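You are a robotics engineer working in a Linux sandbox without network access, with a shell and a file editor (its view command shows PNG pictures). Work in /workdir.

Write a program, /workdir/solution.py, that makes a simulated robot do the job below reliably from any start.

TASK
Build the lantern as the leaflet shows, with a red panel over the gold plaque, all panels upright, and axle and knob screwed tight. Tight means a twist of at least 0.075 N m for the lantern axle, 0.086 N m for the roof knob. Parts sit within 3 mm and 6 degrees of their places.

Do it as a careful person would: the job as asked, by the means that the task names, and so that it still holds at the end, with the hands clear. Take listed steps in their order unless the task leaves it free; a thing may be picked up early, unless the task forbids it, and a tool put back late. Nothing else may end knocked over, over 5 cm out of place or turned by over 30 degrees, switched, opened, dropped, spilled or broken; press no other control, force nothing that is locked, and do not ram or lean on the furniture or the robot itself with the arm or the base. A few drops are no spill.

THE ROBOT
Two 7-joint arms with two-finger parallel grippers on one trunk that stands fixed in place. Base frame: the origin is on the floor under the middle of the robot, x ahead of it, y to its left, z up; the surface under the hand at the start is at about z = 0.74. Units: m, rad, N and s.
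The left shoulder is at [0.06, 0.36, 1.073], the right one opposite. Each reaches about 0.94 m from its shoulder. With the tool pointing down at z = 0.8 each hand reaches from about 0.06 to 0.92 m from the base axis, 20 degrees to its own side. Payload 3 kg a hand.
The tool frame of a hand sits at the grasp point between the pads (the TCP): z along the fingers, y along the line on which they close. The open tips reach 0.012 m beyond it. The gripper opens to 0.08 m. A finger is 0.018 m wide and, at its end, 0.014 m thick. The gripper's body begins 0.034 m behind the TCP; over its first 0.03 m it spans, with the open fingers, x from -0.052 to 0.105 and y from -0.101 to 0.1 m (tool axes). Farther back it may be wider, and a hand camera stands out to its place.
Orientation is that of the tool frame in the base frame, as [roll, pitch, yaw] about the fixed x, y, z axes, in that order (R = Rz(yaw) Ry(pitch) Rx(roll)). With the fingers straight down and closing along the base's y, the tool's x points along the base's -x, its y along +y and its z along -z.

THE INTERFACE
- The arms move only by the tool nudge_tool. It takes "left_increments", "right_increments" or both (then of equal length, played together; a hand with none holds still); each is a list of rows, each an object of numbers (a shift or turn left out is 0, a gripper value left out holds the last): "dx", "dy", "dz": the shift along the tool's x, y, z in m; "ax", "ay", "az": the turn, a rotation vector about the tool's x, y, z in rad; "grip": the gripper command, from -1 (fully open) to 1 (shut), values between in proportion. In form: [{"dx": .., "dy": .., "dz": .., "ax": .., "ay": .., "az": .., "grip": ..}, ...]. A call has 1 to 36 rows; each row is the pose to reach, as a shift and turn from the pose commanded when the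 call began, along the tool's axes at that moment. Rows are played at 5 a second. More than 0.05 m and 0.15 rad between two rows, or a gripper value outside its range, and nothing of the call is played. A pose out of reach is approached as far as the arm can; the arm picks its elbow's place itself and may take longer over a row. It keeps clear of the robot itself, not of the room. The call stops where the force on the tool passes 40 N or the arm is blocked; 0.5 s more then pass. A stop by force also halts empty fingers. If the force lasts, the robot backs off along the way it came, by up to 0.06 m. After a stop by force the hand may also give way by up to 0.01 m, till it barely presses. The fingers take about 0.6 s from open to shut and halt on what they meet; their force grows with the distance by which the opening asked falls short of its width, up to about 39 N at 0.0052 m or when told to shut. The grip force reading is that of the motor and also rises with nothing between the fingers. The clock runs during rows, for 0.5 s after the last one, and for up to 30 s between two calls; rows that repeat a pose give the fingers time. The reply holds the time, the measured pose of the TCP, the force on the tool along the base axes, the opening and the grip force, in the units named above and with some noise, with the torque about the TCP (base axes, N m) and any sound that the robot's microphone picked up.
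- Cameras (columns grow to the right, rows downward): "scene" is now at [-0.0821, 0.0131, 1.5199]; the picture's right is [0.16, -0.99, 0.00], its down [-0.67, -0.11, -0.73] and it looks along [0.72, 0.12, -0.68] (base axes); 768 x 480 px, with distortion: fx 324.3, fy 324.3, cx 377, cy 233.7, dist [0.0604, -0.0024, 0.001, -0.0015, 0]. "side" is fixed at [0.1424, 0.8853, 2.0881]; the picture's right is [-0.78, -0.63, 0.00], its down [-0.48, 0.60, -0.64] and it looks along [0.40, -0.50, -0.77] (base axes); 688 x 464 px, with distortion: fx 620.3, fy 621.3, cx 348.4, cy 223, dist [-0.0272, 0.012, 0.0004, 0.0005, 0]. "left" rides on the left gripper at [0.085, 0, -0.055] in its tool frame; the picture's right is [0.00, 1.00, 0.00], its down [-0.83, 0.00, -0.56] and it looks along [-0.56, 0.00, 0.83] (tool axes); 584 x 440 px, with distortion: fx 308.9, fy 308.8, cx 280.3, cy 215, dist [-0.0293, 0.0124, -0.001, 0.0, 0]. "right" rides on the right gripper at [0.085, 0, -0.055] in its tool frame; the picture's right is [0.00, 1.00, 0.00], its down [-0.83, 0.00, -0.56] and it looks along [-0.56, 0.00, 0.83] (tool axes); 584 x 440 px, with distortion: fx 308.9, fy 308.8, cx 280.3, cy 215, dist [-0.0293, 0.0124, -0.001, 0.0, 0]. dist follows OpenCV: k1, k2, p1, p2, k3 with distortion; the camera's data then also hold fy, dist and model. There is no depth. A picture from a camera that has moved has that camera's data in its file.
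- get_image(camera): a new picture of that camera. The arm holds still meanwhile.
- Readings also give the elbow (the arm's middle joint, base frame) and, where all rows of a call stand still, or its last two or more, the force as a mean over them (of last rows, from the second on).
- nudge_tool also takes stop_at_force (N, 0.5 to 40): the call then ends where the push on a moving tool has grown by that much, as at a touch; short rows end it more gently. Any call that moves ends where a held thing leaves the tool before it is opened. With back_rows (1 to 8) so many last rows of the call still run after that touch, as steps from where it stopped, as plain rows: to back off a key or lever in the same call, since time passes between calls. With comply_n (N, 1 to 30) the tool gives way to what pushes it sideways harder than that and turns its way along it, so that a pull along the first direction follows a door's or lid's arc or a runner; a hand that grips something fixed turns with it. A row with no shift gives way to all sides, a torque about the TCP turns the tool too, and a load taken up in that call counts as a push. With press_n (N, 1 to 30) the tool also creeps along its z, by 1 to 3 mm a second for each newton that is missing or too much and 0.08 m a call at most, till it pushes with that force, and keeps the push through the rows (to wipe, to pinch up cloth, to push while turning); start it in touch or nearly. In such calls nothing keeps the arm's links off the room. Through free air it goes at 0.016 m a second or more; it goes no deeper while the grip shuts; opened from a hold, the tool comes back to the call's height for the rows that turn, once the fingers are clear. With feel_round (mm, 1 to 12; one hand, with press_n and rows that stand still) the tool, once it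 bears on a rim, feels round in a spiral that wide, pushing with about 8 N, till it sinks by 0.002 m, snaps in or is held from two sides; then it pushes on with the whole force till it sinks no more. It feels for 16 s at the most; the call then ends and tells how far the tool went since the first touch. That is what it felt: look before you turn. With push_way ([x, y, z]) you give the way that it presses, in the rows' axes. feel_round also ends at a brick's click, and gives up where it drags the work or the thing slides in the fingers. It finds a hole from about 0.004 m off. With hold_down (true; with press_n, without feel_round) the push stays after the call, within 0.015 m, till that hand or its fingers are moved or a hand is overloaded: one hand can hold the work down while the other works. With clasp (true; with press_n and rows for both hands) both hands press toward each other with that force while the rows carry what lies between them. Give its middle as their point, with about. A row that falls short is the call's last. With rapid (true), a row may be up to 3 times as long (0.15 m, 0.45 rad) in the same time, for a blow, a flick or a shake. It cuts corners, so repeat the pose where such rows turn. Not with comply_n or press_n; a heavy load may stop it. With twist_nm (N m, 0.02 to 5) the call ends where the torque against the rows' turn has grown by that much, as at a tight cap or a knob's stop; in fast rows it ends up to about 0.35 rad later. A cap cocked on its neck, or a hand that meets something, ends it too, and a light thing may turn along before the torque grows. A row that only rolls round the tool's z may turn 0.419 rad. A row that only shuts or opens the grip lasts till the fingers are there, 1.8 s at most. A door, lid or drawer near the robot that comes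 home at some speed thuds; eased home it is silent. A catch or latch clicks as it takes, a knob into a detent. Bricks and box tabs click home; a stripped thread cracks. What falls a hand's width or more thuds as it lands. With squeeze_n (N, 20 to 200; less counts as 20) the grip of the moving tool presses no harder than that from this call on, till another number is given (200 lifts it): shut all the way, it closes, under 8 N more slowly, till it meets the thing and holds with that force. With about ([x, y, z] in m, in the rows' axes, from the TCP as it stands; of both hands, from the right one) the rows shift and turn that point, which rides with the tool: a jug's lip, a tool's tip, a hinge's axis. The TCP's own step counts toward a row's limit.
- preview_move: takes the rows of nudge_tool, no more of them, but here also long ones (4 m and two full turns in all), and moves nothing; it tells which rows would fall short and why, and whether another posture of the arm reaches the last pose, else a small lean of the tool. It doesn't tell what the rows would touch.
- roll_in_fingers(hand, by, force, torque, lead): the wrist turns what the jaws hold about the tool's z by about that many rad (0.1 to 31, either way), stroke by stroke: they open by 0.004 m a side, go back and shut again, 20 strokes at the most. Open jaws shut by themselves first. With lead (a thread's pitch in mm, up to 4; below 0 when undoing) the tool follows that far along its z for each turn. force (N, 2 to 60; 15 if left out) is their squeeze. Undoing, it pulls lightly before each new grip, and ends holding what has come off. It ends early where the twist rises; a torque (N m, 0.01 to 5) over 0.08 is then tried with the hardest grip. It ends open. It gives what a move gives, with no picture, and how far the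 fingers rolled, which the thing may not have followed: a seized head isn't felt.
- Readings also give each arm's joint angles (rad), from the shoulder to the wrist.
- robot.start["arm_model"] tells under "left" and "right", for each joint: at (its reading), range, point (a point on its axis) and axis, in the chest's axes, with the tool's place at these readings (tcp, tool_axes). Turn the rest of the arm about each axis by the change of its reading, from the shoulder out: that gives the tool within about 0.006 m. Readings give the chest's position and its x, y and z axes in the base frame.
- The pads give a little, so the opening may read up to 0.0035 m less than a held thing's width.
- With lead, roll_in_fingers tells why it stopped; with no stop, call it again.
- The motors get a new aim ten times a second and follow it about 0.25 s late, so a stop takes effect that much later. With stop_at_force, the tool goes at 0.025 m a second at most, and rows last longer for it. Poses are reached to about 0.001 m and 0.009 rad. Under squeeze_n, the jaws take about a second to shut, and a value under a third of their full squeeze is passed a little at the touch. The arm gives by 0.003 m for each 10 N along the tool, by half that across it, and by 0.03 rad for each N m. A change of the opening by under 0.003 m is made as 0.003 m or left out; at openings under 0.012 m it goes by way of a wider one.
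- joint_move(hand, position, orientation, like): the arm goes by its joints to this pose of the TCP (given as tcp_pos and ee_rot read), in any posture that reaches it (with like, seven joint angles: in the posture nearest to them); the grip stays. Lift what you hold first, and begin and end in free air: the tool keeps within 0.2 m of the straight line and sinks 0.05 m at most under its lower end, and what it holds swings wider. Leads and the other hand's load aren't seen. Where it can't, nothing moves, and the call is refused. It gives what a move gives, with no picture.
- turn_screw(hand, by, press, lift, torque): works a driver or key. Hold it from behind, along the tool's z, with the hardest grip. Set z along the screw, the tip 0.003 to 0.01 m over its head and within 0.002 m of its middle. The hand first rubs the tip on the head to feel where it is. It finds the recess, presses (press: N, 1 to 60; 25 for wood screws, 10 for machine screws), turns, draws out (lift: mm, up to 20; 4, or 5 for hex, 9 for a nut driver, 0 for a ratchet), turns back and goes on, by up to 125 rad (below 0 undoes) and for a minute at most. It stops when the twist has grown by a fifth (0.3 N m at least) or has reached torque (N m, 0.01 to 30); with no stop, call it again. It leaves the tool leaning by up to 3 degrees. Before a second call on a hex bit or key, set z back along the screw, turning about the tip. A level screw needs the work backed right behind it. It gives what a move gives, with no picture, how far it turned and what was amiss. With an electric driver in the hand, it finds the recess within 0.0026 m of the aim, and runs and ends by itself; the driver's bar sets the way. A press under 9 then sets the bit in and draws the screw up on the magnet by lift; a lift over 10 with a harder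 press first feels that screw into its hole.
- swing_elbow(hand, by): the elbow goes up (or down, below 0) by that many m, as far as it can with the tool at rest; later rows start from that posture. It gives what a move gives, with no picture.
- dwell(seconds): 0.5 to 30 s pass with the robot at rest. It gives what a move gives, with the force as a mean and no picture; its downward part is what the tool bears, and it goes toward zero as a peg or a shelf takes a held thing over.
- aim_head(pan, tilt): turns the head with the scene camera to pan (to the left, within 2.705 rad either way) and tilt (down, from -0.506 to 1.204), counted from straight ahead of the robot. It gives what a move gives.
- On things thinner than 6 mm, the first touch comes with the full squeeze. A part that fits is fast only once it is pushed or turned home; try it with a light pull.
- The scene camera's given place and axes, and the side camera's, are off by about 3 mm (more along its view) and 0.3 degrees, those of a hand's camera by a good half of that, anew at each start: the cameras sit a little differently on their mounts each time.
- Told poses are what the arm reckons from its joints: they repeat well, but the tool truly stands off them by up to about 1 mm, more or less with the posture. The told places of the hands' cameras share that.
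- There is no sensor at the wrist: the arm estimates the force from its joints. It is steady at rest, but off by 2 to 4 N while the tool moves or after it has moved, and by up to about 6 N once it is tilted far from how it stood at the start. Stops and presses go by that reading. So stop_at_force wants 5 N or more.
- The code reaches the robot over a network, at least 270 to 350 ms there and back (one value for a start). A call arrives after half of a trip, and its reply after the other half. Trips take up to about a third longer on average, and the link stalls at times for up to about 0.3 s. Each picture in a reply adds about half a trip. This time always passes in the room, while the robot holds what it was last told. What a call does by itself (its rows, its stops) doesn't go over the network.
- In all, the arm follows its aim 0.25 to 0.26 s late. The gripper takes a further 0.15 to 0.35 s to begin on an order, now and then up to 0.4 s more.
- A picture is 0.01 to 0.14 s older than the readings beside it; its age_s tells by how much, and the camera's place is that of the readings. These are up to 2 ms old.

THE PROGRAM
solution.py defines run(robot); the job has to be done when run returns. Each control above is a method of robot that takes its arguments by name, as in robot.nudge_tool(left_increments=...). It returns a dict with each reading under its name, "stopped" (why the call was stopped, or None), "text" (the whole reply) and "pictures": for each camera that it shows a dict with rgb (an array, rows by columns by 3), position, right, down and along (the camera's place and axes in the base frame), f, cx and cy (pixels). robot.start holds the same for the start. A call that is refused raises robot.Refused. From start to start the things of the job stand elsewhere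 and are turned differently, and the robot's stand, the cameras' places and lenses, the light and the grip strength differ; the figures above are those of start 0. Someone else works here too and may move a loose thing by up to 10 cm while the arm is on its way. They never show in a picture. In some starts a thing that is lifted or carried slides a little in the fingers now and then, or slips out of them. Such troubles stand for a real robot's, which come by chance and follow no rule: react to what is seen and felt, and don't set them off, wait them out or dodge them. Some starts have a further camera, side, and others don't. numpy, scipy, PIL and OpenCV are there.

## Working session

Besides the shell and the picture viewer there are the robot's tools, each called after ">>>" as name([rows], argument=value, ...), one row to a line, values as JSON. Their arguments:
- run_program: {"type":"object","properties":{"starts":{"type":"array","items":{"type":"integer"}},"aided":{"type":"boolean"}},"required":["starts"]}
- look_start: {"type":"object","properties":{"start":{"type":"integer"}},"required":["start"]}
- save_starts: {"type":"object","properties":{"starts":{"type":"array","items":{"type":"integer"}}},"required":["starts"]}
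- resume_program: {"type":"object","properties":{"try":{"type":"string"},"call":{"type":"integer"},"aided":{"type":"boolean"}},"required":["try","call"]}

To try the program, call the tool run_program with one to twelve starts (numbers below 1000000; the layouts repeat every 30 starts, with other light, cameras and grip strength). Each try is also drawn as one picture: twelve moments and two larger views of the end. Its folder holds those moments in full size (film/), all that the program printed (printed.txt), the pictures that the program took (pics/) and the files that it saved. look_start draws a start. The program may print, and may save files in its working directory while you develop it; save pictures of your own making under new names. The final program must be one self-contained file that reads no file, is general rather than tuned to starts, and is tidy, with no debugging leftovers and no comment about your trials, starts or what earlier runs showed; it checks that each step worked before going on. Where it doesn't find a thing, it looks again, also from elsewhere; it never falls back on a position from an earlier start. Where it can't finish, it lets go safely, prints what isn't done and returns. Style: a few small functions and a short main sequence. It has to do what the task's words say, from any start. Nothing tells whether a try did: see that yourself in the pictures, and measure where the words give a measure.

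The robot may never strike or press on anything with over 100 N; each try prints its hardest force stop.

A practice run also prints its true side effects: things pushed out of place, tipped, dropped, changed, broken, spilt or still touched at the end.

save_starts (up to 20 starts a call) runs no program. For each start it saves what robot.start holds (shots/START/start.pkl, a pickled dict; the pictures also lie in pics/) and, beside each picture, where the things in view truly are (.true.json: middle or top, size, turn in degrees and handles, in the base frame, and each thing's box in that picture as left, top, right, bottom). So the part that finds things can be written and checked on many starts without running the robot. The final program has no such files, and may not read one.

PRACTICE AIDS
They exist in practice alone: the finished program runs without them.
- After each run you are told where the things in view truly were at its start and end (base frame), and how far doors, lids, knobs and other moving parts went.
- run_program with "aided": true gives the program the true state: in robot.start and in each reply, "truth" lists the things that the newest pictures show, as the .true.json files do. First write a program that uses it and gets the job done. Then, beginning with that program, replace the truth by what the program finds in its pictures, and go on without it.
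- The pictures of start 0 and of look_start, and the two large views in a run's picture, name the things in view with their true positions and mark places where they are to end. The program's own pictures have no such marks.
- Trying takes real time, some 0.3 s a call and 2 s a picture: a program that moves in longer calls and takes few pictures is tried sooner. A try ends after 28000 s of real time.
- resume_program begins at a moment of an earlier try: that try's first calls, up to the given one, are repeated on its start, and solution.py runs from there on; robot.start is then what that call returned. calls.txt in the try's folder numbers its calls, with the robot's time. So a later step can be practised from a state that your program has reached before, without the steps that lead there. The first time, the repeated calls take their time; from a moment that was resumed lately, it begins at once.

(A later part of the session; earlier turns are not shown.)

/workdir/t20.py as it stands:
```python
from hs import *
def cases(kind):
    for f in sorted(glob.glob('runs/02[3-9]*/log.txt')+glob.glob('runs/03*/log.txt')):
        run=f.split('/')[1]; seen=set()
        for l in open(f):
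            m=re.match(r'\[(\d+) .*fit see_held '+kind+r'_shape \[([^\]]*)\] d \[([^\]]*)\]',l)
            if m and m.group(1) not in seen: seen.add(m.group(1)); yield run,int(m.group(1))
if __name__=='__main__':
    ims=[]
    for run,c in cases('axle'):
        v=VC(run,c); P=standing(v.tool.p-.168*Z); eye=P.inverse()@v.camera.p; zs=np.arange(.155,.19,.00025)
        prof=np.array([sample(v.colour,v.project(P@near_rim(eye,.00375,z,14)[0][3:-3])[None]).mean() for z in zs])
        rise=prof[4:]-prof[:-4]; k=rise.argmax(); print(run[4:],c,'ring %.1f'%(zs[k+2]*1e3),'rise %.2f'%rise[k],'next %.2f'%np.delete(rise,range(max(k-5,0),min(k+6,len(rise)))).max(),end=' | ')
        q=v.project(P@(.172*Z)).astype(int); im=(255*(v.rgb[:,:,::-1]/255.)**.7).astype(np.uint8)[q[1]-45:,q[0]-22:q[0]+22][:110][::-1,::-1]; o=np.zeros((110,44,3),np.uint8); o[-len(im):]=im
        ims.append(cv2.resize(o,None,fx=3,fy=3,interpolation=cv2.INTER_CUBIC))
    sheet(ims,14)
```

```bash
cd /workdir && cat src/j_steps.py src/k_main.py src/z_dev.py build.py
```

```text
# ---------------------------------------------------------------- the steps

def on_axis(z, yaws=ROUND):
    return [standing((0, 0, z), yaw) for yaw in yaws]


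def working_spot(scene):
    """Where the base should stand for both hands to reach all round it, with a clear way there."""
    here = scene.base.pose.p
    reach = np.max([norm(GRID[..., :2] - hand.shoulder[:2]) for hand in scene.hands], 0)
    if reach[cells(here[None])] < 0.695:
        return here
    gap = distance_to(relief([thing for thing in scene.others(scene.base) if thing.name in ("block", "comb", "roof")]) > 0)
    spots = GRID.reshape(-1, 3)
    narrowest = np.min([gap[cells(here + part * (spots - here))] for part in np.linspace(0.15, 1, 12)], 0).reshape(gap.shape)
    cost = (norm(GRID[..., :2] - here[:2]) + 8 * (reach - 0.675).clip(0) + 60 * (reach - 0.695).clip(0)
            + 6 * (0.135 - gap).clip(0) + 40 * (0.115 - narrowest).clip(0)
            + 12 * (0.1 - scene.table_edge).clip(0) + 100 * (0.08 - scene.table_edge).clip(0))
    return at(spots[cost.argmin()], TABLE)


def see_knob(scene, knob):
    scene.busy = knob
    if not knob.fallen:
        views = look_over(scene, knob, [(0.16, 0.4), (0.25, 0.2)])
        spot, _ = Map(views).search(*LOOKS["knob"][:2], near(knob.pose.p, 0.04))
        pose, share = fit_knob(views, knob, spot.p)
        if share < 0.4:
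            raise Trouble("the knob isn't seen where it was")
        knob.pose = pose


def stand_up(scene, knob, allowed):
    """Turns the lying knob nearly upright, in a grip that leans one way at first and the other way after.

    Where it lies badly for that, it is only laid down on a better spot.
    """
    spots, room = free_spots(scene, knob, allowed), Room(scene.others(knob))
    grips = [Grip((-0.004, 0, 0.013), down(yaw, lean), knob.width) for yaw, lean in ((PI, 1.03), (0, -0.73))]
    places = [standing(spot + 0.0025 * Z, yaw) @ Pose((0, 0, 0), turn(0.19 * Y)) for spot in spots for yaw in ROUND[::2]]
    with suppress(OutOfReach):
        return shift(scene, knob, *scene.plan(knob, places, grips))
    ways = [(hand, grip) for hand in scene.hands for grip in grips if any(room.cost(hand, place @ grip, grip.opening) < 9 for place in places)]
    for limit in (4, 9):
        handy = [pose for pose in same_way_up(knob, spots) if any(room.cost(hand, pose @ grip, 0.047) < limit for hand, grip in ways)]
        with suppress(OutOfReach):
            return shift(scene, knob, *scene.plan(knob, handy, knob.lying_grips))
    move_aside(scene, knob, allowed & ~near(knob.pose.p, 0.1))


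def clear_way(scene, here, goal):
    """Takes the small parts off the way of the base, and the knob well away from where the lantern will stand."""
    off_way, knob = distance_to_way(here, goal), scene.things["knob"]

    def in_the_way(part):
        return off_way[cells(part.pose.p[None])] < min(0.155, norm((part.pose.p - here)[:2]) - 0.005)
    for part in filter(in_the_way, map(scene.things.get, ("drum", "lamp"))):
        move_aside(scene, part, off_way > 0.19)
    if off_way[cells(knob.pose.p[None])] < 0.2:
        with suppress(() if in_the_way(knob) else OutOfReach):
            see_knob(scene, knob)
            (stand_up if is_lying(knob) else move_aside)(scene, knob, off_way > 0.24)


def bring_base_near(scene):
    for hand in scene.hands:
        lay_down(scene, hand)
    for _ in range(3):
        here, goal = scene.base.pose.p, working_spot(scene)
        clear_way(scene, here, goal)
        if norm((goal - here)[:2]) < 0.008:
            return
        scene.busy = None
        drag(scene, scene.base, [at(here + 0.05 * unit(goal - here), TABLE + 0.022)], at(goal - here, 0))
        survey(scene)


def fit_axle(scene, axle):
    mount(scene, axle, on_axis(0.022), base_shape, entry=0.038, hover=0.012, depth=0.024)
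    views = views_round(scene, scene.nearest_hand(axle), axle)
    see_lantern(scene, views, base_shape, axle.seat.p)
    axle.pose, _ = best_fit(views, axle.shape, axle.pose, (0.006, 0.006, 0.003, 0.01, 0.01, 0))
    if norm((axle.pose.p - scene.base.pose.p)[:2]) > 0.004:
        raise Trouble("the axle isn't on its stud")
    scene.plaque_known = False  # the base may turn with the axle
    screw(scene, axle)


def thread_on(scene, part, z, hover):
    """Threads a part on the axle as far as the gripper can go, and lets it slide home."""
    marks = group((base_shape, Pose((0, 0, 0))), (partial(tip_shape, low=0.06), Pose(0.022 * Z)))
    mount(scene, part, on_axis(z), marks, AXLE_TOP, hover, depth=AXLE_TOP - 0.026 - part.grips[0].p[2])


def set_post(scene, post, socket):
    seats = [standing(at(SOCKET * heading(SIXTHS[socket]), 0.01), SIXTHS[socket] + a) for a in SIXTHS[::2]]
    mount(scene, post, seats, base_shape, entry=0.022, hover=0.012, depth=0.01)


def set_panel(scene, panel, side):
    angle = SIXTHS[side] + PI / 6
    middle = at(SOCKET * 0.866 * heading(angle), 0.023)
    posts = [(post_shape, post.seat) for post in scene.parts("post") if post.seat and norm((post.seat.p - middle)[:2]) < 0.05]
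    mount(scene, panel, [standing(middle, angle + a) for a in (PI / 2, -PI / 2)], group((base_shape, Pose((0, 0, 0))), *posts),
          entry=0.149, hover=0.02, depth=AXLE_TOP - 0.027 - 0.113)


def put_roof(scene, roof):
    """The roof hides the lantern, so the hand that will bring it looks there first."""
    seats = on_axis(0.1395, SIXTHS)
    if not scene.holder(roof) and norm((roof.pose.p - scene.base.pose.p)[:2]) > 0.05:
        hand, grip, place = plan_pick(scene, roof, [scene.base.pose @ seat for seat in seats])
        scene.travel(hand, (place @ grip).shifted(0.06 * Z), 0.05)
        marks = group((partial(tip_shape, low=0.12), Pose(0.022 * Z)), *[(post_shape, post.seat) for post in scene.parts("post")])
        see_lantern(scene, [hand.look().without(*hand.hiding())], marks, AXLE_TOP * Z)
        take(scene, roof, hand, grip)
    mount(scene, roof, seats, None, AXLE_TOP, hover=0.015, depth=0.1395)


def ready_knob(scene, knob):
    """Has the knob stand upright on the table."""
    for hand in scene.hands:
        lay_down(scene, hand)
    for _ in range(5):
        see_knob(scene, knob)
        if not is_lying(knob):
            return
        stand_up(scene, knob, ~near(scene.base.pose.p, 0.19))
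    raise Trouble("the knob doesn't stand up")


def screw_knob(scene, knob):
    if not knob.seat and not any(hand.held and hand.grip in knob.grips for hand in scene.hands):
        ready_knob(scene, knob)
    marks = group((roof_shape, scene.things["roof"].seat), (partial(tip_shape, low=0.174), Pose(0.022 * Z)))
    mount(scene, knob, on_axis(0.194), marks, AXLE_TOP, hover=0.025, depth=0.202)
    screw(scene, knob)


# ---------------------------------------------------------------- the job

def put_away(scene):
    for hand in scene.hands:
        lay_down(scene, hand)
        hand.go_aside()


def free_hands(scene):
    """Notes what has slipped out of the fingers, and takes the empty hands off whatever they were about."""
    for hand in scene.hands:
        if hand.held:
            hand.read(scene.robot.dwell(seconds=2))
        if not hand.held or hand.opening < hand.grip.width / 2:
            hand.open(hand.opening + 0.015)
            hand.move(hand.within_reach(hand.pose @ Pose(-0.05 * Z)))
            hand.go_aside()


def recover(scene, new_grip):
    """Looks at the table anew and finds the part that was being handled, which may be on its seat after all."""
    free_hands(scene)
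    if new_grip:
        put_away(scene)
    part = scene.busy
    if not part or scene.holder(part):
        return survey(scene)
    part.fallen = True
    locate(scene, part, survey(scene, all_round=True))
    seat = part.seat and scene.base.pose @ part.seat
    if seat and norm((part.pose @ part.middle - seat @ part.middle)[:2]) < 0.0045 and abs(part.rise_over(seat)) < (0.02 if part.threaded else 0.006):
        part.pose, part.fallen = seat, False
    else:
        part.seat = None


def next_part(scene, kind):
    """One in the fingers, else one that lies in the lantern's way, else the nearest in its rack, which makes room for the rest."""
    def turn_of(part):
        astray = part.fallen * np.sign(norm((part.pose @ part.middle - scene.base.pose.p)[:2]) - 0.2)
        return not scene.holder(part), astray, part.pose.p[0]
    return min((part for part in scene.parts(kind) if not part.seat), key=turn_of)


def attempt(scene, kind, step):
    """Does a step, with a part of this kind if it takes one; after trouble it looks and tries again."""
    parts = []
    for tries in range(TRIES):
        try:
            scene.rechecked = tries > 0
            if tries:
                recover(scene, new_grip=tries == TRIES // 2)
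            if kind and not any(part.seat for part in parts):
                parts = [next_part(scene, kind)]
            scene.busy = parts[0] if parts else None
            return step(scene, *parts)
        except Trouble as trouble:
            print("trouble:", trouble)
    raise Trouble(f"no success in {TRIES} tries")


TRIES = 8
STEPS = [("finding the parts", None, survey), ("bringing the base within reach", None, bring_base_near),
         ("axle", "axle", fit_axle), ("finding the plaque", None, survey),
         ("lamp", "lamp", partial(thread_on, z=0.024, hover=0.04)), ("drum", "drum", partial(thread_on, z=0.064, hover=0.03)),
         *[(f"post in socket {k + 1}", "post", partial(set_post, socket=k)) for k in range(6)],
         *[(f"red panel on side {k + 1}", "red", partial(set_panel, side=k)) for k in (0, 2, 4)],
         *[(f"yellow panel on side {k + 1}", "yellow", partial(set_panel, side=k)) for k in (1, 3, 5)],
         ("roof", "roof", put_roof), ("knob", "knob", screw_knob)]


def run(robot):
    scene = Scene(robot)
    for done, (name, kind, step) in enumerate(STEPS):
        try:
            attempt(scene, kind, step)
        except (Trouble, robot.Refused) as trouble:
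            print(f"Stopped: {trouble}. Not done:", ", ".join(name for name, _, _ in STEPS[done:]))
            break
        print("done:", name)
    try:
        put_away(scene)
    except (Trouble, robot.Refused) as trouble:
        print("The hands aren't clear:", trouble)
# dev logging (written to log.txt, never part of the final build)
import sys, time, pickle, traceback, builtins
np.set_printoptions(precision=4, suppress=True, linewidth=200)
_log = open('log.txt', 'w'); _n = [0, 0.0]; _truth = {}
def L(*a): builtins.print(f'[{_n[0]} {_n[1]:.0f}s]', *a, file=_log, flush=True)
def print(*a):
    L('PRINT', *a)
    if not str(a[0]).startswith('done'): builtins.print(f'[{_n[0]} {_n[1]:.0f}s]', *[str(x)[:110] for x in a])
class Spy:
    def __init__(s, r): s.r = r; s.start = r.start; s.Refused = r.Refused
    def __getattr__(s, k):
        def f(**kw):
            _n[0] += 1
            try: rep = getattr(s.r, k)(**kw)
            except s.Refused as e: L(k, 'REFUSED', e); raise
            _n[1] = rep.get('time', _n[1])
            for t in rep.get('truth', []) or []: _truth[(t['name'], _n[0], tuple(t['centre']))] = t
            if k == 'get_image': L('pic', kw['camera']); return rep
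            h = kw.get('hand') or ('left' if 'left_increments' in kw else 'right')
            rows = kw.get(h + '_increments', [])
            o = {a: b for a, b in kw.items() if 'increments' not in a and a not in ('hand', 'push_way', 'like', 'orientation', 'position')}
            ex = [l[:110] for l in rep['text'].split('\n') if l and not l.startswith(('left_', 'right_', 'time', 'chest', 'head', 'stopped')) and 'joints allow' not in l and 'stops so far' not in l]
            if k[:4] == 'roll': L(list(rep)[-8:], rep.get('fingers rolled'))
            L(k[:5], h[0], len(rows), o or '', rep[h + '_tcp_pos'], 'F', rep[h + '_ft_force'], 'o', rep[h + '_opening'], rep[h + '_finger_force'], 'q', np.round(rep[h + '_joint angles'], 1), (rep['stopped'] or '')[:120], *ex)
            return rep
        return f
def _wrapfit(name):
    f = globals()[name]
    def g(views, shape, pose, *a, **k):
        r = f(views, shape, pose, *a, **k)
        if name == 'best_fit':
            nm = getattr(shape, '__name__', None) or getattr(getattr(shape, 'func', None), '__name__', '')
            L('  fit', sys._getframe(1).f_code.co_name, nm, r[0].p, 'd', ((r[0].p - pose.p) * 1e3).round(1), (rotvec(r[0].R @ pose.R.T) * 1e3).round(), f'share {r[1]:.2f}')
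        else: L('  knob', r[0].p, r[0].R[:, 2].round(2), f'share {r[1]:.2f}')
        return r
    globals()[name] = g
_wrapfit('best_fit'); _wrapfit('fit_knob')
_search = Map.search
def _s(self, probes, yaws, allowed=1):
    r = _search(self, probes, yaws, allowed); L('  search', [k for k, v in LOOKS.items() if v[0] is probes], r[0].p, f'yaw {r[0].yaw:.2f} score {r[1]:.2f}'); return r
Map.search = _s
_plan = Scene.plan
def _p(self, part, places, grips):
    t = time.time(); h, g, p = _plan(self, part, places, grips); room = Room(self.others(part)); w = g.opening
    L('  plan', part.name, h.name, g.p, g.width, 'twists %.2f %.2f' % (h.twist(part.pose @ g), h.twist(p @ g)), 'stretch %.3f %.3f' % (h.stretch(part.pose @ g), h.stretch(p @ g)), 'cost %.1f %.1f' % (room.cost(h, part.pose @ g, w), room.cost(h, p @ g, w)), 'lean %.2f' % np.arccos(-(part.pose @ g).R[2, 2].clip(-1, 1)), p.p, f'{time.time() - t:.1f}s')
    return h, g, p
Scene.plan = _p
def _trace(name):
    f = globals()[name]
    def g(*a, **k):
        L('>', name, *[x.name for x in a if hasattr(x, 'name')]); r = f(*a, **k)
        if name == 'locate': L('  located', a[1].pose @ a[1].middle, a[1].pose.R[2].round(2), 'axis', a[1].pose.R[:, 2].round(2))
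        if name in ('hunt', 'fit_any_way'): P = r if name == 'hunt' else r[0]; L('  ' + name, P @ a[2].middle, P.R[:, 2].round(2), '' if name == 'hunt' else round(r[1], 2))
        return r
    globals()[name] = g
for _x in 'locate hunt fit_any_way hand_over draw_free recover lay_down survey take screw stand_up drag'.split(): _trace(_x)
_attempt = attempt; _k = [0]
def _pp(P): return P and (P.p, P.R)
def attempt(scene, kind, step):
    st = dict(k=_k[0], n=_n[0], things={k: (_pp(t.pose), t.slot, _pp(t.seat)) for k, t in scene.things.items()}, err=[h.camera_error for h in scene.hands], plaque=scene.plaque_known,
              more={k: (t.play, t.fallen) for k, t in scene.things.items()},
              edge=None if scene.bare is None else np.packbits(scene.table_edge > 0), bare=None if scene.bare is None else np.packbits(scene.bare))
    pickle.dump(st, open(f'state_{_n[0]:04d}.pkl', 'wb')); _k[0] += 1
    return _attempt(scene, kind, step)
DROPS = {}; ONLY = None; _dice = [None]
_follow = Hand.follow
def _f(self, way, goal, **o):
    key = self.held and next((k for k in DROPS if k in self.held.name and DROPS[k] > 0), None)
    if key and len(way) > 12 and 'hand_over' not in [f.name for f in traceback.extract_stack()] and self.pose.p[2] < 0.97 and _dice[0].random() < 0.8:
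        DROPS[key] -= 1; i = int(len(way) * _dice[0].uniform(0.05, 0.9)); way = [self.within_reach(p) for p in way]
        self.move(self.pose.shifted(0.025 * Z), *way[:i + 1], **o); held, self.held = self.held, None
        builtins.print(f'[{_n[0]}] DROP', held.name, (self.pose @ self.hold).p.round(3)); L('DROP', held.name)
        self.move(*way[i + 1:i + 5], opening=self.opening + 0.012, **o); self.shut(); self.held = held
        raise Trouble('injected drop')
    return _follow(self, way, goal, **o)
Hand.follow = _f
MISS = {}
_line_up = line_up
def line_up(scene, hand, seat, *a):
    key = next((k for k in MISS if k in hand.held.name and MISS[k]), None)
    if key:
        d = MISS[key].pop(0); seat = seat @ Pose(np.r_[d, 0] / 1e3); builtins.print(f'[{_n[0]}] MISS', hand.held.name, d); L('MISS', d)
    return _line_up(scene, hand, seat, *a)
_recover = recover; CAP = 1900
def recover(scene, new_grip):
    if _n[1] > CAP: raise scene.robot.Refused('dev time cap')
    return _recover(scene, new_grip)
_run = run; RESUME = None
def run(robot):
    global STEPS, Scene
    _dice[0] = np.random.default_rng(int(abs(robot.start['pictures']['scene']['f'] if 'scene' in robot.start['pictures'] else 1) * 1000))
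    for k in DROPS: DROPS[k] = int(DROPS[k] + _dice[0].random())
    if RESUME:
        st = pickle.loads(RESUME); _n[0] = st['n']; _k[0] = st['k']; STEPS = STEPS[st['k']:]
        class R2:
            start = dict(robot.start, pictures={h: robot.get_image(camera=h)['pictures'][h] for h in ('left', 'right')})
        sc = Scene(R2); spy = Spy(robot); sc.robot = spy; sc.plaque_known = st['plaque']; _n[0] += 2
        for h, e in zip(sc.hands, st['err']): h.camera_error = e; h.robot = spy
        for k, (p, slot, seat) in st['things'].items(): t = sc.things[k]; t.pose = p and Pose(*p); t.slot = slot; t.seat = seat and Pose(*seat); t.play, t.fallen = st['more'][k]
        un = lambda b: np.unpackbits(b)[:GRID[..., 0].size].reshape(GRID.shape[:2]) > 0
        top = un(st['edge']); sc.table_edge = distance_to(~top) + .01 * top; sc.bare = un(st['bare']); Scene = lambda r: sc
    if ONLY: STEPS = [s for s in STEPS if __import__('re').search(ONLY, s[0])]
    try: _run(Spy(robot))
    except Exception: L(traceback.format_exc()); raise
    finally: builtins.print('end at call', _n[0], 'time', _n[1])
# build.py [dev [RUN CALL] [NAME=VALUE ...]]
import glob,sys
s=''.join(open(f).read() for f in sorted(glob.glob('/workdir/src/[a-y]_*.py')))
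a=[x for x in sys.argv if '=' not in x]
if 'dev' in a: s+='\n\n'+open('/workdir/src/z_dev.py').read()+''.join(x+'\n' for x in sys.argv if '=' in x)
if len(a)>3: s+=f"RESUME = {open(glob.glob(f'/workdir/runs/{a[2]}*/state_{int(a[3]):04d}.pkl')[0],'rb').read()!r}\n"
open('/workdir/solution.py','w').write(s); compile(s,'s','exec'); print(len(s.split('\n')),'lines')
```

```bash
cd /workdir && cat dv.py hs.py t33.py t27.py m.py l; ls runs | tail -30
```

```text
import pickle,glob,json,re,sys,time
for f in sorted(glob.glob('/workdir/src/[a-y]_*.py')): exec(compile(open(f).read(),f,'exec'))
from geo import load
np.set_printoptions(precision=4,suppress=True,linewidth=160)
def truth(s):
    seen={}
    for f in sorted(glob.glob(f'/workdir/shots/{s%30}/pics/*.true.json')):
        for t in json.load(open(f))['things']: seen[(t['name'],tuple(t['centre']))]=t
    return lambda n:[t for t in seen.values() if n in t['name']]
def draw(v,rgb,samples,sc=2,col=(0,255,0),im=None,g=0.7):
    if im is None: im=cv2.resize((255*(rgb[:,:,::-1]/255.)**g).astype(np.uint8),None,fx=sc,fy=sc,interpolation=cv2.INTER_CUBIC)
    for q,s in zip(v.project(samples[0]),samples[3]):
        if s: cv2.circle(im,(int((q[0]+.5)*sc*16-8),int((q[1]+.5)*sc*16-8)),16,col,-1,cv2.LINE_AA,4)
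    return im
import functools
@functools.cache
def cal(run,hand): return camera_error(load(run,'000_'+hand)) if hand in('left','right') else np.zeros(3)
def V(run,name):
    p=load(run,name); v=View(p,cal(run,name.split('_')[1])); v.rgb=p['rgb']; return v
def crop(v,samples,sc=3,pad=15,size=None,g=0.7):
    im=draw(v,v.rgb,samples,sc,g=g); q=v.project(samples[0]); a=np.clip(q.min(0)-pad,0,None)*sc; b=(q.max(0)+pad)*sc
    im=im[int(a[1]):int(b[1]),int(a[0]):int(b[0])][::-1,::-1]
    if size:
        k=size/max(im.shape[:2]); im=cv2.resize(im,None,fx=k,fy=k,interpolation=cv2.INTER_AREA)[:size,:size]; o=np.zeros((size,size,3),np.uint8); o[:im.shape[0],:im.shape[1]]=im; return o
    return im
def sheet(ims,cols,f='/workdir/tmp/a.png'):
    ims=list(ims)
    while len(ims)%cols: ims.append(ims[0]*0)
    cv2.imwrite(f,np.vstack([np.hstack(ims[i:i+cols]) for i in range(0,len(ims),cols)]))
def samples(shape,pose,v):
    pts=np.concatenate([e[0] for e in shape(pose.inverse()@v.camera.p)]); return pose@pts
def draw(v,rgb,pts,sc=2,col=(0,255,0),im=None,g=0.7):
    if im is None: im=cv2.resize((255*(rgb[:,:,::-1]/255.)**g).astype(np.uint8),None,fx=sc,fy=sc,interpolation=cv2.INTER_CUBIC)
    for q in v.project(pts): cv2.circle(im,(int((q[0]+.5)*sc*16-8),int((q[1]+.5)*sc*16-8)),18,col,-1,cv2.LINE_AA,4)
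    return im
def crop(v,pts,sc=3,pad=15,size=None,g=0.7):
    im=draw(v,v.rgb,pts,sc,g=g); q=v.project(pts); a=np.clip(q.min(0)-pad,0,None)*sc; b=(q.max(0)+pad)*sc
    im=im[int(a[1]):int(b[1]),int(a[0]):int(b[0])][::-1,::-1]
    if size:
        w,h=(size,size) if np.isscalar(size) else size
        k=min(w/im.shape[1],h/im.shape[0]); im=cv2.resize(im,None,fx=k,fy=k,interpolation=cv2.INTER_AREA)[:h,:w]; o=np.zeros((h,w,3),np.uint8); o[:im.shape[0],:im.shape[1]]=im; return o
    return im
def V(run,name):
    p=load(run,name); h=name.split('_')[1]
    has=glob.glob(f'/workdir/runs/{run}*/pics/000_left.png')
    v=View(p,cal(run if has else '010',h)); v.rgb=p['rgb']; v.tool=View(p).camera@MOUNT.inverse(); return v
def tilt_of(P): return rotvec(P.R)
def gfit(groups,shape,k0,ks,reaches=(5,3,3,2,2,2)):
    """groups: [(views,pose,spread)]; shape(eye,k). joint fit of shape params and poses"""
    k0=np.array(k0,float); ks=np.array(ks,float); n=len(k0); N=n+6*len(groups); x=np.zeros(N)
    def P(i,x):
        _,pose,sp=groups[i]; y=x[n+6*i:n+6*i+6]*np.array(sp); return Pose(pose.p+y[:3],turn(y[3:])@pose.R)
    for reach in reaches:
        J=[];G=[];W=[]
        for i,(views,_,_) in enumerate(groups):
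            now=P(i,x)
            for v in views:
                eye=now.inverse()@v.camera.p
                def S(x): return list(map(np.concatenate,zip(*shape(eye,k0+x[:n]*ks))))
                pts,tg,c=S(x); nr,gap,w,seen=find_edges(v,now@pts,tg@now.R.T,c,reach); q=v.project(now@pts)
                j=np.zeros((len(pts),N))
                for a in list(range(n))+list(range(n+6*i,n+6*i+6)):
                    y=x.copy(); y[a]+=1e-3; p2=S(y)[0] if a<n else pts
                    if p2.shape==pts.shape: j[:,a]=((v.project(P(i,y)@p2)-q)*nr).sum(1)*1e3
                J.append(j);G.append(gap);W.append(w)
        J=np.vstack(J);G=np.concatenate(G);W=np.concatenate(W); st=np.zeros(N)
        for sc in (.6,.4,.25,.2):
            t=W/(1+((G-J@st)/(sc*reach))**2)**2/2; H=(J.T*t)@J+np.eye(N); st=np.linalg.solve(H,(J.T*t)@G-x)
        x=x+st
    print('k',k0+x[:n]*ks,'sd mm',np.sqrt(np.diag(np.linalg.inv(H)))[:n]*ks*1e3,'share',round(W[abs(G)<1.2].sum()/len(W),2))
    return k0+x[:n]*ks,[P(i,x) for i in range(len(groups))]
MOUNT = Pose((0.085, 0, -0.0555), turn((-0.4675, -0.4675, 1.5202)))
def camera_error(picture):
    view = View(picture); tool = view.camera @ MOUNT.inverse()
    found, _ = best_fit([view], pads_shape, tool, [0.003] * 3 + [0] * 3, tool)
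    return (tool.p - found.p) @ view.camera.R
def picname(run,call):
    run=glob.glob(f'/workdir/runs/{run}*')[0]
    calls=[int(re.match(r'\[(\d+)',l).group(1)) for l in open(f'{run}/log.txt') if ' pic ' in l]
    fs=sorted((f.split('/')[-1][:-4] for f in glob.glob(f'{run}/pics/*.png') if '/000_' not in f),key=lambda f:int(f.split('_')[0]))
    return fs[len(fs)-len(calls)+calls.index(call)]
def VC(run,call): return V(run,picname(run,call))
def state(run,call):
    f=[f for f in sorted(glob.glob(f'/workdir/runs/{run}*/state_*.pkl')) if int(f[-8:-4])<=call][-1]; st=pickle.load(open(f,'rb')); th=all_things()
    old='post 0' in st['things']
    for k,(p,slot,seat) in st['things'].items(): t=th[NEW(k) if old else k]; t.pose=p and Pose(*p); t.slot=slot; t.seat=seat and Pose(*seat)
    return th
def NEW(k): return k[:-1]+str(int(k[-1])+1) if k[-1].isdigit() else k
# scene_at(run, call): a Scene with the state saved at or before this call
from dv import *
class Fake:
    def __init__(s,n=0): s.start=pickle.load(open(f'/workdir/shots/{n}/start.pkl','rb'))
def scene_at(run,call):
    f=[f for f in sorted(glob.glob(f'/workdir/runs/{run}*/state_*.pkl')) if int(f[-8:-4])<=call][-1]; st=pickle.load(open(f,'rb')); sc=Scene(Fake())
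    for k,(p,slot,seat) in st['things'].items(): t=sc.things[k]; t.pose=p and Pose(*p); t.slot=slot; t.seat=seat and Pose(*seat); t.play,t.fallen=st['more'][k]
    if st['edge'] is not None:
        un=lambda b:np.unpackbits(b)[:GRID[...,0].size].reshape(GRID.shape[:2])>0
        top=un(st['edge']); sc.table_edge=distance_to(~top)+.01*top; sc.bare=un(st['bare'])
    sc.plaque_known=st['plaque']; return sc
def fingers(v,opening=.08): return v.without(*[v.tool@finger(opening,s) for s in(1,-1)])
def views_of(run,calls):
    out=[]
    for c in calls:
        v=VC(run,c); out.append(v if 'scene' in picname(run,c) else fingers(v))
    return out
def plan_pic(sc,part=None,marks=(),k=3):
    im=np.dstack([(sc.table_edge>0)*90+sc.bare*60]*3).astype(np.uint8); h=relief(sc.others(part)); im[h>0]=np.c_[(h[h>0]-.74)*1200,255-(h[h>0]-.74)*1200,0*h[h>0]+80].clip(0,255)
    if part: im[relief([part])>0]=(0,0,255)
    for m in marks: im[cells(m[None])]=(255,255,255)
    return cv2.resize(im[20:200,30:-30][::-1,::-1].copy(),None,fx=k,fy=k,interpolation=0)
from hs import *
# width of the panel's top strip in several colour spaces, for several cameras
import re
for run in ('033_start183','033_start189','033_start194','029_start106','029_start109','029_start120','032_start162'):
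    L=open(f'runs/{run}/log.txt').read().split('\n'); n=0
    for i,l in enumerate(L):
        if 'height_over_seat panel_top' in l and 'height_over_seat panel_top' not in L[i-1]:
            c=int(l[1:l.index(' ')]); p=np.array([float(x) for x in re.findall(r'-?[\d.]+',l.split('shape')[1])[:3]])
            pics=[int(k[1:k.index(' ')]) for k in L[:i] if ' pic ' in k][-2:]
            sc=scene_at(run,c); out=sc.base.pose.p
            yaw=bearing(p-out)+PI/2; P=standing(at(p,.763),yaw); v=VC(run,pics[0])
            xs=np.linspace(-.015,.025,30); ys=np.arange(-.007,.007,.0001)
            px=v.project(P@np.stack(np.meshgrid(xs,ys,[.123],indexing='ij'),-1)[:,:,0]); im=sample(v.rgb.astype(np.float32),px).mean(0)
            scale=norm(px[15,-1]-px[15,0])/14
            res=[]
            for f in (lambda a:np.log(a+12),lambda a:a,lambda a:(a/255)**2.2):
                g=np.gradient(cv2.GaussianBlur(f(im).astype(np.float32)[:,None],(1,0),sigmaX=.01,sigmaY=3.5)[:,0].sum(1)); a,b=g[:75].argmax(),65+g[65:].argmin(); res.append((b-a)/10)
            g=np.gradient(im.sum(1)); a=g[:75].argmax(); fw=(g[max(a-15,0):a+15]>g[a]/2).sum()/10*scale
            print(run,c,picname(run,pics[0]),'px/mm %.1f'%scale,'widths',res,'fwhm px %.1f'%fw); n+=1
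from t20 import *
class H: pass
old=axle_shape
def seq(x):
    run,c,(z,n),dz,pv=x; h=H(); h.held=all_things()['axle']; h.hold=Pose((0,0,0),turn(pv*Y))@Grip((0,0,.168+dz),down(0),0).inverse()
    h.held.shape=(lambda e:old(e)+[arc(.00375,z,n,LIGHTER,bearing(e)-1,bearing(e)+1)]) if n else old
    v=VC(run,c); h.pose=v.tool; see_held(h,v); return h.hold.p[0]*1e3,(h.hold.p[2]-.168)*1e3
if __name__=='__main__':
    from multiprocessing import Pool
    C=list(cases('axle')); V_=[(.041,0),(.041,8),(.041,14),(.043,14),(.039,14)]; P=((0,0),(.004,0),(-.004,0),(0,.03),(0,-.03))
    R=np.array(Pool(4).map(seq,[(r,c,k,dz,pv) for r,c in C for k in V_ for dz,pv in P])).reshape(len(C),len(V_),len(P),2)
    for (r,c),a in zip(C,R): print(r[9:],c,*['| %.1f±%.1f z %.1f±%.1f'%(b[0,0],b[:,0].std(),b[0,1],b[:,1].std()) for b in a])
    print(R.std(2).mean(0).round(2))
# m.py cols scale RUN:name[:x0,y0,x1,y1] ... (hand pictures are turned by 180 degrees; the crop is in the turned picture)
from dv import *
cols,W=int(sys.argv[1]),int(sys.argv[2]); H=W*3//4; ims=[]; run=None
for a in sys.argv[3:]:
    p=a.split(':')
    if p[0]: run=glob.glob(f'/workdir/runs/{p[0]}*')[0]
    if p[1][0]=='c': p[1]=picname(run.split('/')[-1],int(p[1][1:]))
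    f=sorted(glob.glob(f'{run}/pics/{p[1]}*.png')+glob.glob(f'{run}/{p[1]}*.png')+glob.glob(f'{run}/{p[1]}*.jpg'))[0]; im=cv2.imread(f)
    if '/pics/' in f and('left' in f or 'right' in f): im=im[::-1,::-1]
    if len(p)>2: x0,y0,x1,y1=map(int,p[2].split(',')); im=im[y0:y1,x0:x1]
    k=min(W/im.shape[1],H/im.shape[0]); im=cv2.resize((255*(im/255.)**.8).astype(np.uint8),None,fx=k,fy=k,interpolation=cv2.INTER_CUBIC if k>1 else cv2.INTER_AREA)[:H,:W]
    o=np.zeros((H,W,3),np.uint8); o[:im.shape[0],:im.shape[1]]=im; cv2.putText(o,f.split('/')[-1][:-4],(5,18),0,0.55,(0,0,255),2); ims.append(o)
while len(ims)%cols: ims.append(ims[0]*0)
cv2.imwrite('/workdir/tmp/a.png',np.vstack([np.hstack(ims[i:i+cols]) for i in range(0,len(ims),cols)]))
#!/bin/sh
python /workdir/lg.py "$@" | grep -v '<genexpr>'
025_start65
025_start66
025_start68
025_start69
026_start60
027_start70
027_start71
027_start72
027_start73
028_start102
028_start76
028_start79
028_start90
029_start106
029_start109
029_start120
029_start132
030_start0
031_start107
031_start117
031_start91
031_start98
032_start139
032_start150
032_start152
032_start162
033_start183
033_start185
033_start189
033_start194
```

```bash
cd /workdir && ls runs/033_start189 runs/032_start139; ls runs/032_start139/pics | head -20; ls runs/032_start139/pics | wc -l; ls runs/*/pics/*.true.json | wc -l; for r in runs/0[2-3]*; do echo $r $(ls $r/pics | grep -c png) $(ls $r/pics | grep -c true); done; cat lg.py geo.py t20.py
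```

```text
runs/032_start139:
calls.txt
film
film.png
log.txt
pics
printed.txt
solution.py
state_0000.pkl
state_0005.pkl
state_0085.pkl
state_0119.pkl
state_0124.pkl
state_0137.pkl
state_0151.pkl
state_0203.pkl
state_0217.pkl
state_0231.pkl
state_0247.pkl
state_0309.pkl
state_0324.pkl

runs/033_start189:
calls.txt
film
film.png
log.txt
pics
printed.txt
solution.py
state_0000.pkl
state_0005.pkl
state_0076.pkl
state_0113.pkl
state_0119.pkl
state_0134.pkl
state_0147.pkl
state_0162.pkl
state_0176.pkl
state_0188.pkl
state_0207.pkl
state_0220.pkl
state_0243.pkl
state_0263.pkl
state_0280.pkl
state_0295.pkl
state_0313.pkl
state_0338.pkl
state_0368.pkl
000_left.json
000_left.png
000_right.json
000_right.png
000_scene.json
000_scene.png
000_side.json
000_side.png
004_left.json
004_left.png
005_right.json
005_right.png
006_scene.json
006_scene.png
010_left.json
010_left.png
013_left.json
013_left.png
029_left.json
029_left.png
398
0
runs/020_start4 9 0
runs/021_start22 9 0
runs/022_start4 6 0
runs/023_start36 38 0
runs/023_start42 10 0
runs/023_start48 33 0
runs/023_start49 34 0
runs/024_start37 109 0
runs/024_start43 21 0
runs/024_start51 65 0
runs/024_start55 94 0
runs/025_start60 52 0
runs/025_start61 51 0
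runs/025_start62 49 0
runs/025_start63 49 0
runs/025_start65 51 0
runs/025_start66 22 0
runs/025_start68 52 0
runs/025_start69 65 0
runs/026_start60 12 0
runs/027_start70 91 0
runs/027_start71 73 0
runs/027_start72 39 0
runs/027_start73 76 0
runs/028_start102 123 0
runs/028_start76 144 0
runs/028_start79 189 0
runs/028_start90 164 0
runs/029_start106 114 0
runs/029_start109 121 0
runs/029_start120 158 0
runs/029_start132 124 0
runs/030_start0 4 0
runs/031_start107 105 0
runs/031_start117 132 0
runs/031_start91 99 0
runs/031_start98 107 0
runs/032_start139 199 0
runs/032_start150 196 0
runs/032_start152 103 0
runs/032_start162 440 0
runs/033_start183 175 0
runs/033_start185 199 0
runs/033_start189 200 0
runs/033_start194 126 0
import sys,glob,re
# lg.py RUN first last [regex]
f=glob.glob(f'/workdir/runs/{sys.argv[1]}*/log.txt')[0]; a,b=int(sys.argv[2]),int(sys.argv[3]); n=0
for l in open(f):
    m=re.match(r'\[(\d+) ',l); n=int(m.group(1)) if m else n
    if a<=n<=b and (len(sys.argv)<5 or re.search(sys.argv[4],l)) and ' pic ' not in l:
        l=re.sub(r'stopped in row (\d+) \(\w+ hand\): the force on the tool changed by as much.*',r'TOUCH\1',l.rstrip())
        l=re.sub(r' +',' ',l).replace('[ ','[').replace(' ]',']').replace("'",'').replace('stop_at_force','sf').replace('_shape','').replace('fit_standing','st').replace(', ',' ')
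        l=re.sub(r'(?<![\d.])0\.(?=\d)','.',l); l=re.sub(r'(?<=\d)\.(?!\d)','',l).replace('-0 ','0 ').replace('-0]','0]')
        print(l[:int(__import__("os").environ.get("W",210))])
import json,cv2,numpy as np,glob
np.set_printoptions(precision=4,suppress=True)
def load(run,name):
    d=glob.glob(f'/workdir/runs/{run}*')[0]
    p=json.load(open(f'{d}/pics/{name}.json'))
    p={k:(np.array(v) if isinstance(v,list) else v) for k,v in p.items()}
    p['rgb']=cv2.imread(f'{d}/pics/{name}.png')[:,:,::-1].copy()
    return p
def ray(p,u,v):
    K=np.array([[p['f'],0,p['cx']],[0,p['fy'],p['cy']],[0,0,1]])
    x,y=cv2.undistortPoints(np.array([[[u,v]]],float),K,p['dist'])[0,0]
    r=p['along']+p['right']*x+p['down']*y; return p['position'],r/np.linalg.norm(r)
def onz(p,u,v,z):
    o,r=ray(p,u,v); return o+r*(z-o[2])/r[2]
def tri(rs):
    A=sum(np.eye(3)-np.outer(r,r) for o,r in rs); b=sum((np.eye(3)-np.outer(r,r))@o for o,r in rs); return np.linalg.solve(A,b)
def proj(p,X):
    X=np.asarray(X,float); c=(X-p['position'])@np.array([p['right'],p['down'],p['along']]).T
    x,y=c[...,0]/c[...,2],c[...,1]/c[...,2]; k1,k2,p1,p2,k3=p['dist']; r=x*x+y*y; s=1+r*(k1+r*(k2+r*k3))
    return np.stack([p['f']*(x*s+2*p1*x*y+p2*(r+2*x*x))+p['cx'],p['fy']*(y*s+p1*(r+2*y*y)+2*p2*x*y)+p['cy']],-1)
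def rect(p,c,eu,ev,half,res,g=1.0,grid=0.005):
    """picture of the plane through c; eu to the right, ev up"""
    hu,hv=(half,half) if np.isscalar(half) else half
    u=np.arange(-hu,hu,res); v=np.arange(hv,-hv,-res)
    X=np.array(c)+u[None,:,None]*np.array(eu)+v[:,None,None]*np.array(ev)
    q=proj(p,X).astype(np.float32)
    im=cv2.remap(p['rgb'][:,:,::-1],q[...,0],q[...,1],cv2.INTER_CUBIC)
    im=(255*(im/255.)**g).astype(np.uint8)
    if grid:
        for a in np.arange(-int(hu/grid),int(hu/grid)+1):
            for b in np.arange(-int(hv/grid),int(hv/grid)+1):
                cv2.circle(im,(int(round((a*grid+hu)/res)),int(round((hv-b*grid)/res))),1 if (a or b) else 3,(0,255,0),-1)
    return im
from hs import *
def cases(kind):
    for f in sorted(glob.glob('runs/02[3-9]*/log.txt')+glob.glob('runs/03*/log.txt')):
        run=f.split('/')[1]; seen=set()
        for l in open(f):
            m=re.match(r'\[(\d+) .*fit see_held '+kind+r'_shape \[([^\]]*)\] d \[([^\]]*)\]',l)
            if m and m.group(1) not in seen: seen.add(m.group(1)); yield run,int(m.group(1))
if __name__=='__main__':
    ims=[]
    for run,c in cases('axle'):
        v=VC(run,c); P=standing(v.tool.p-.168*Z); eye=P.inverse()@v.camera.p; zs=np.arange(.155,.19,.00025)
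        prof=np.array([sample(v.colour,v.project(P@near_rim(eye,.00375,z,14)[0][3:-3])[None]).mean() for z in zs])
        rise=prof[4:]-prof[:-4]; k=rise.argmax(); print(run[4:],c,'ring %.1f'%(zs[k+2]*1e3),'rise %.2f'%rise[k],'next %.2f'%np.delete(rise,range(max(k-5,0),min(k+6,len(rise)))).max(),end=' | ')
        q=v.project(P@(.172*Z)).astype(int); im=(255*(v.rgb[:,:,::-1]/255.)**.7).astype(np.uint8)[q[1]-45:,q[0]-22:q[0]+22][:110][::-1,::-1]; o=np.zeros((110,44,3),np.uint8); o[-len(im):]=im
        ims.append(cv2.resize(o,None,fx=3,fy=3,interpolation=cv2.INTER_CUBIC))
    sheet(ims,14)ls: cannot access 'runs/*/pics/*.true.json': No such file or directory
```

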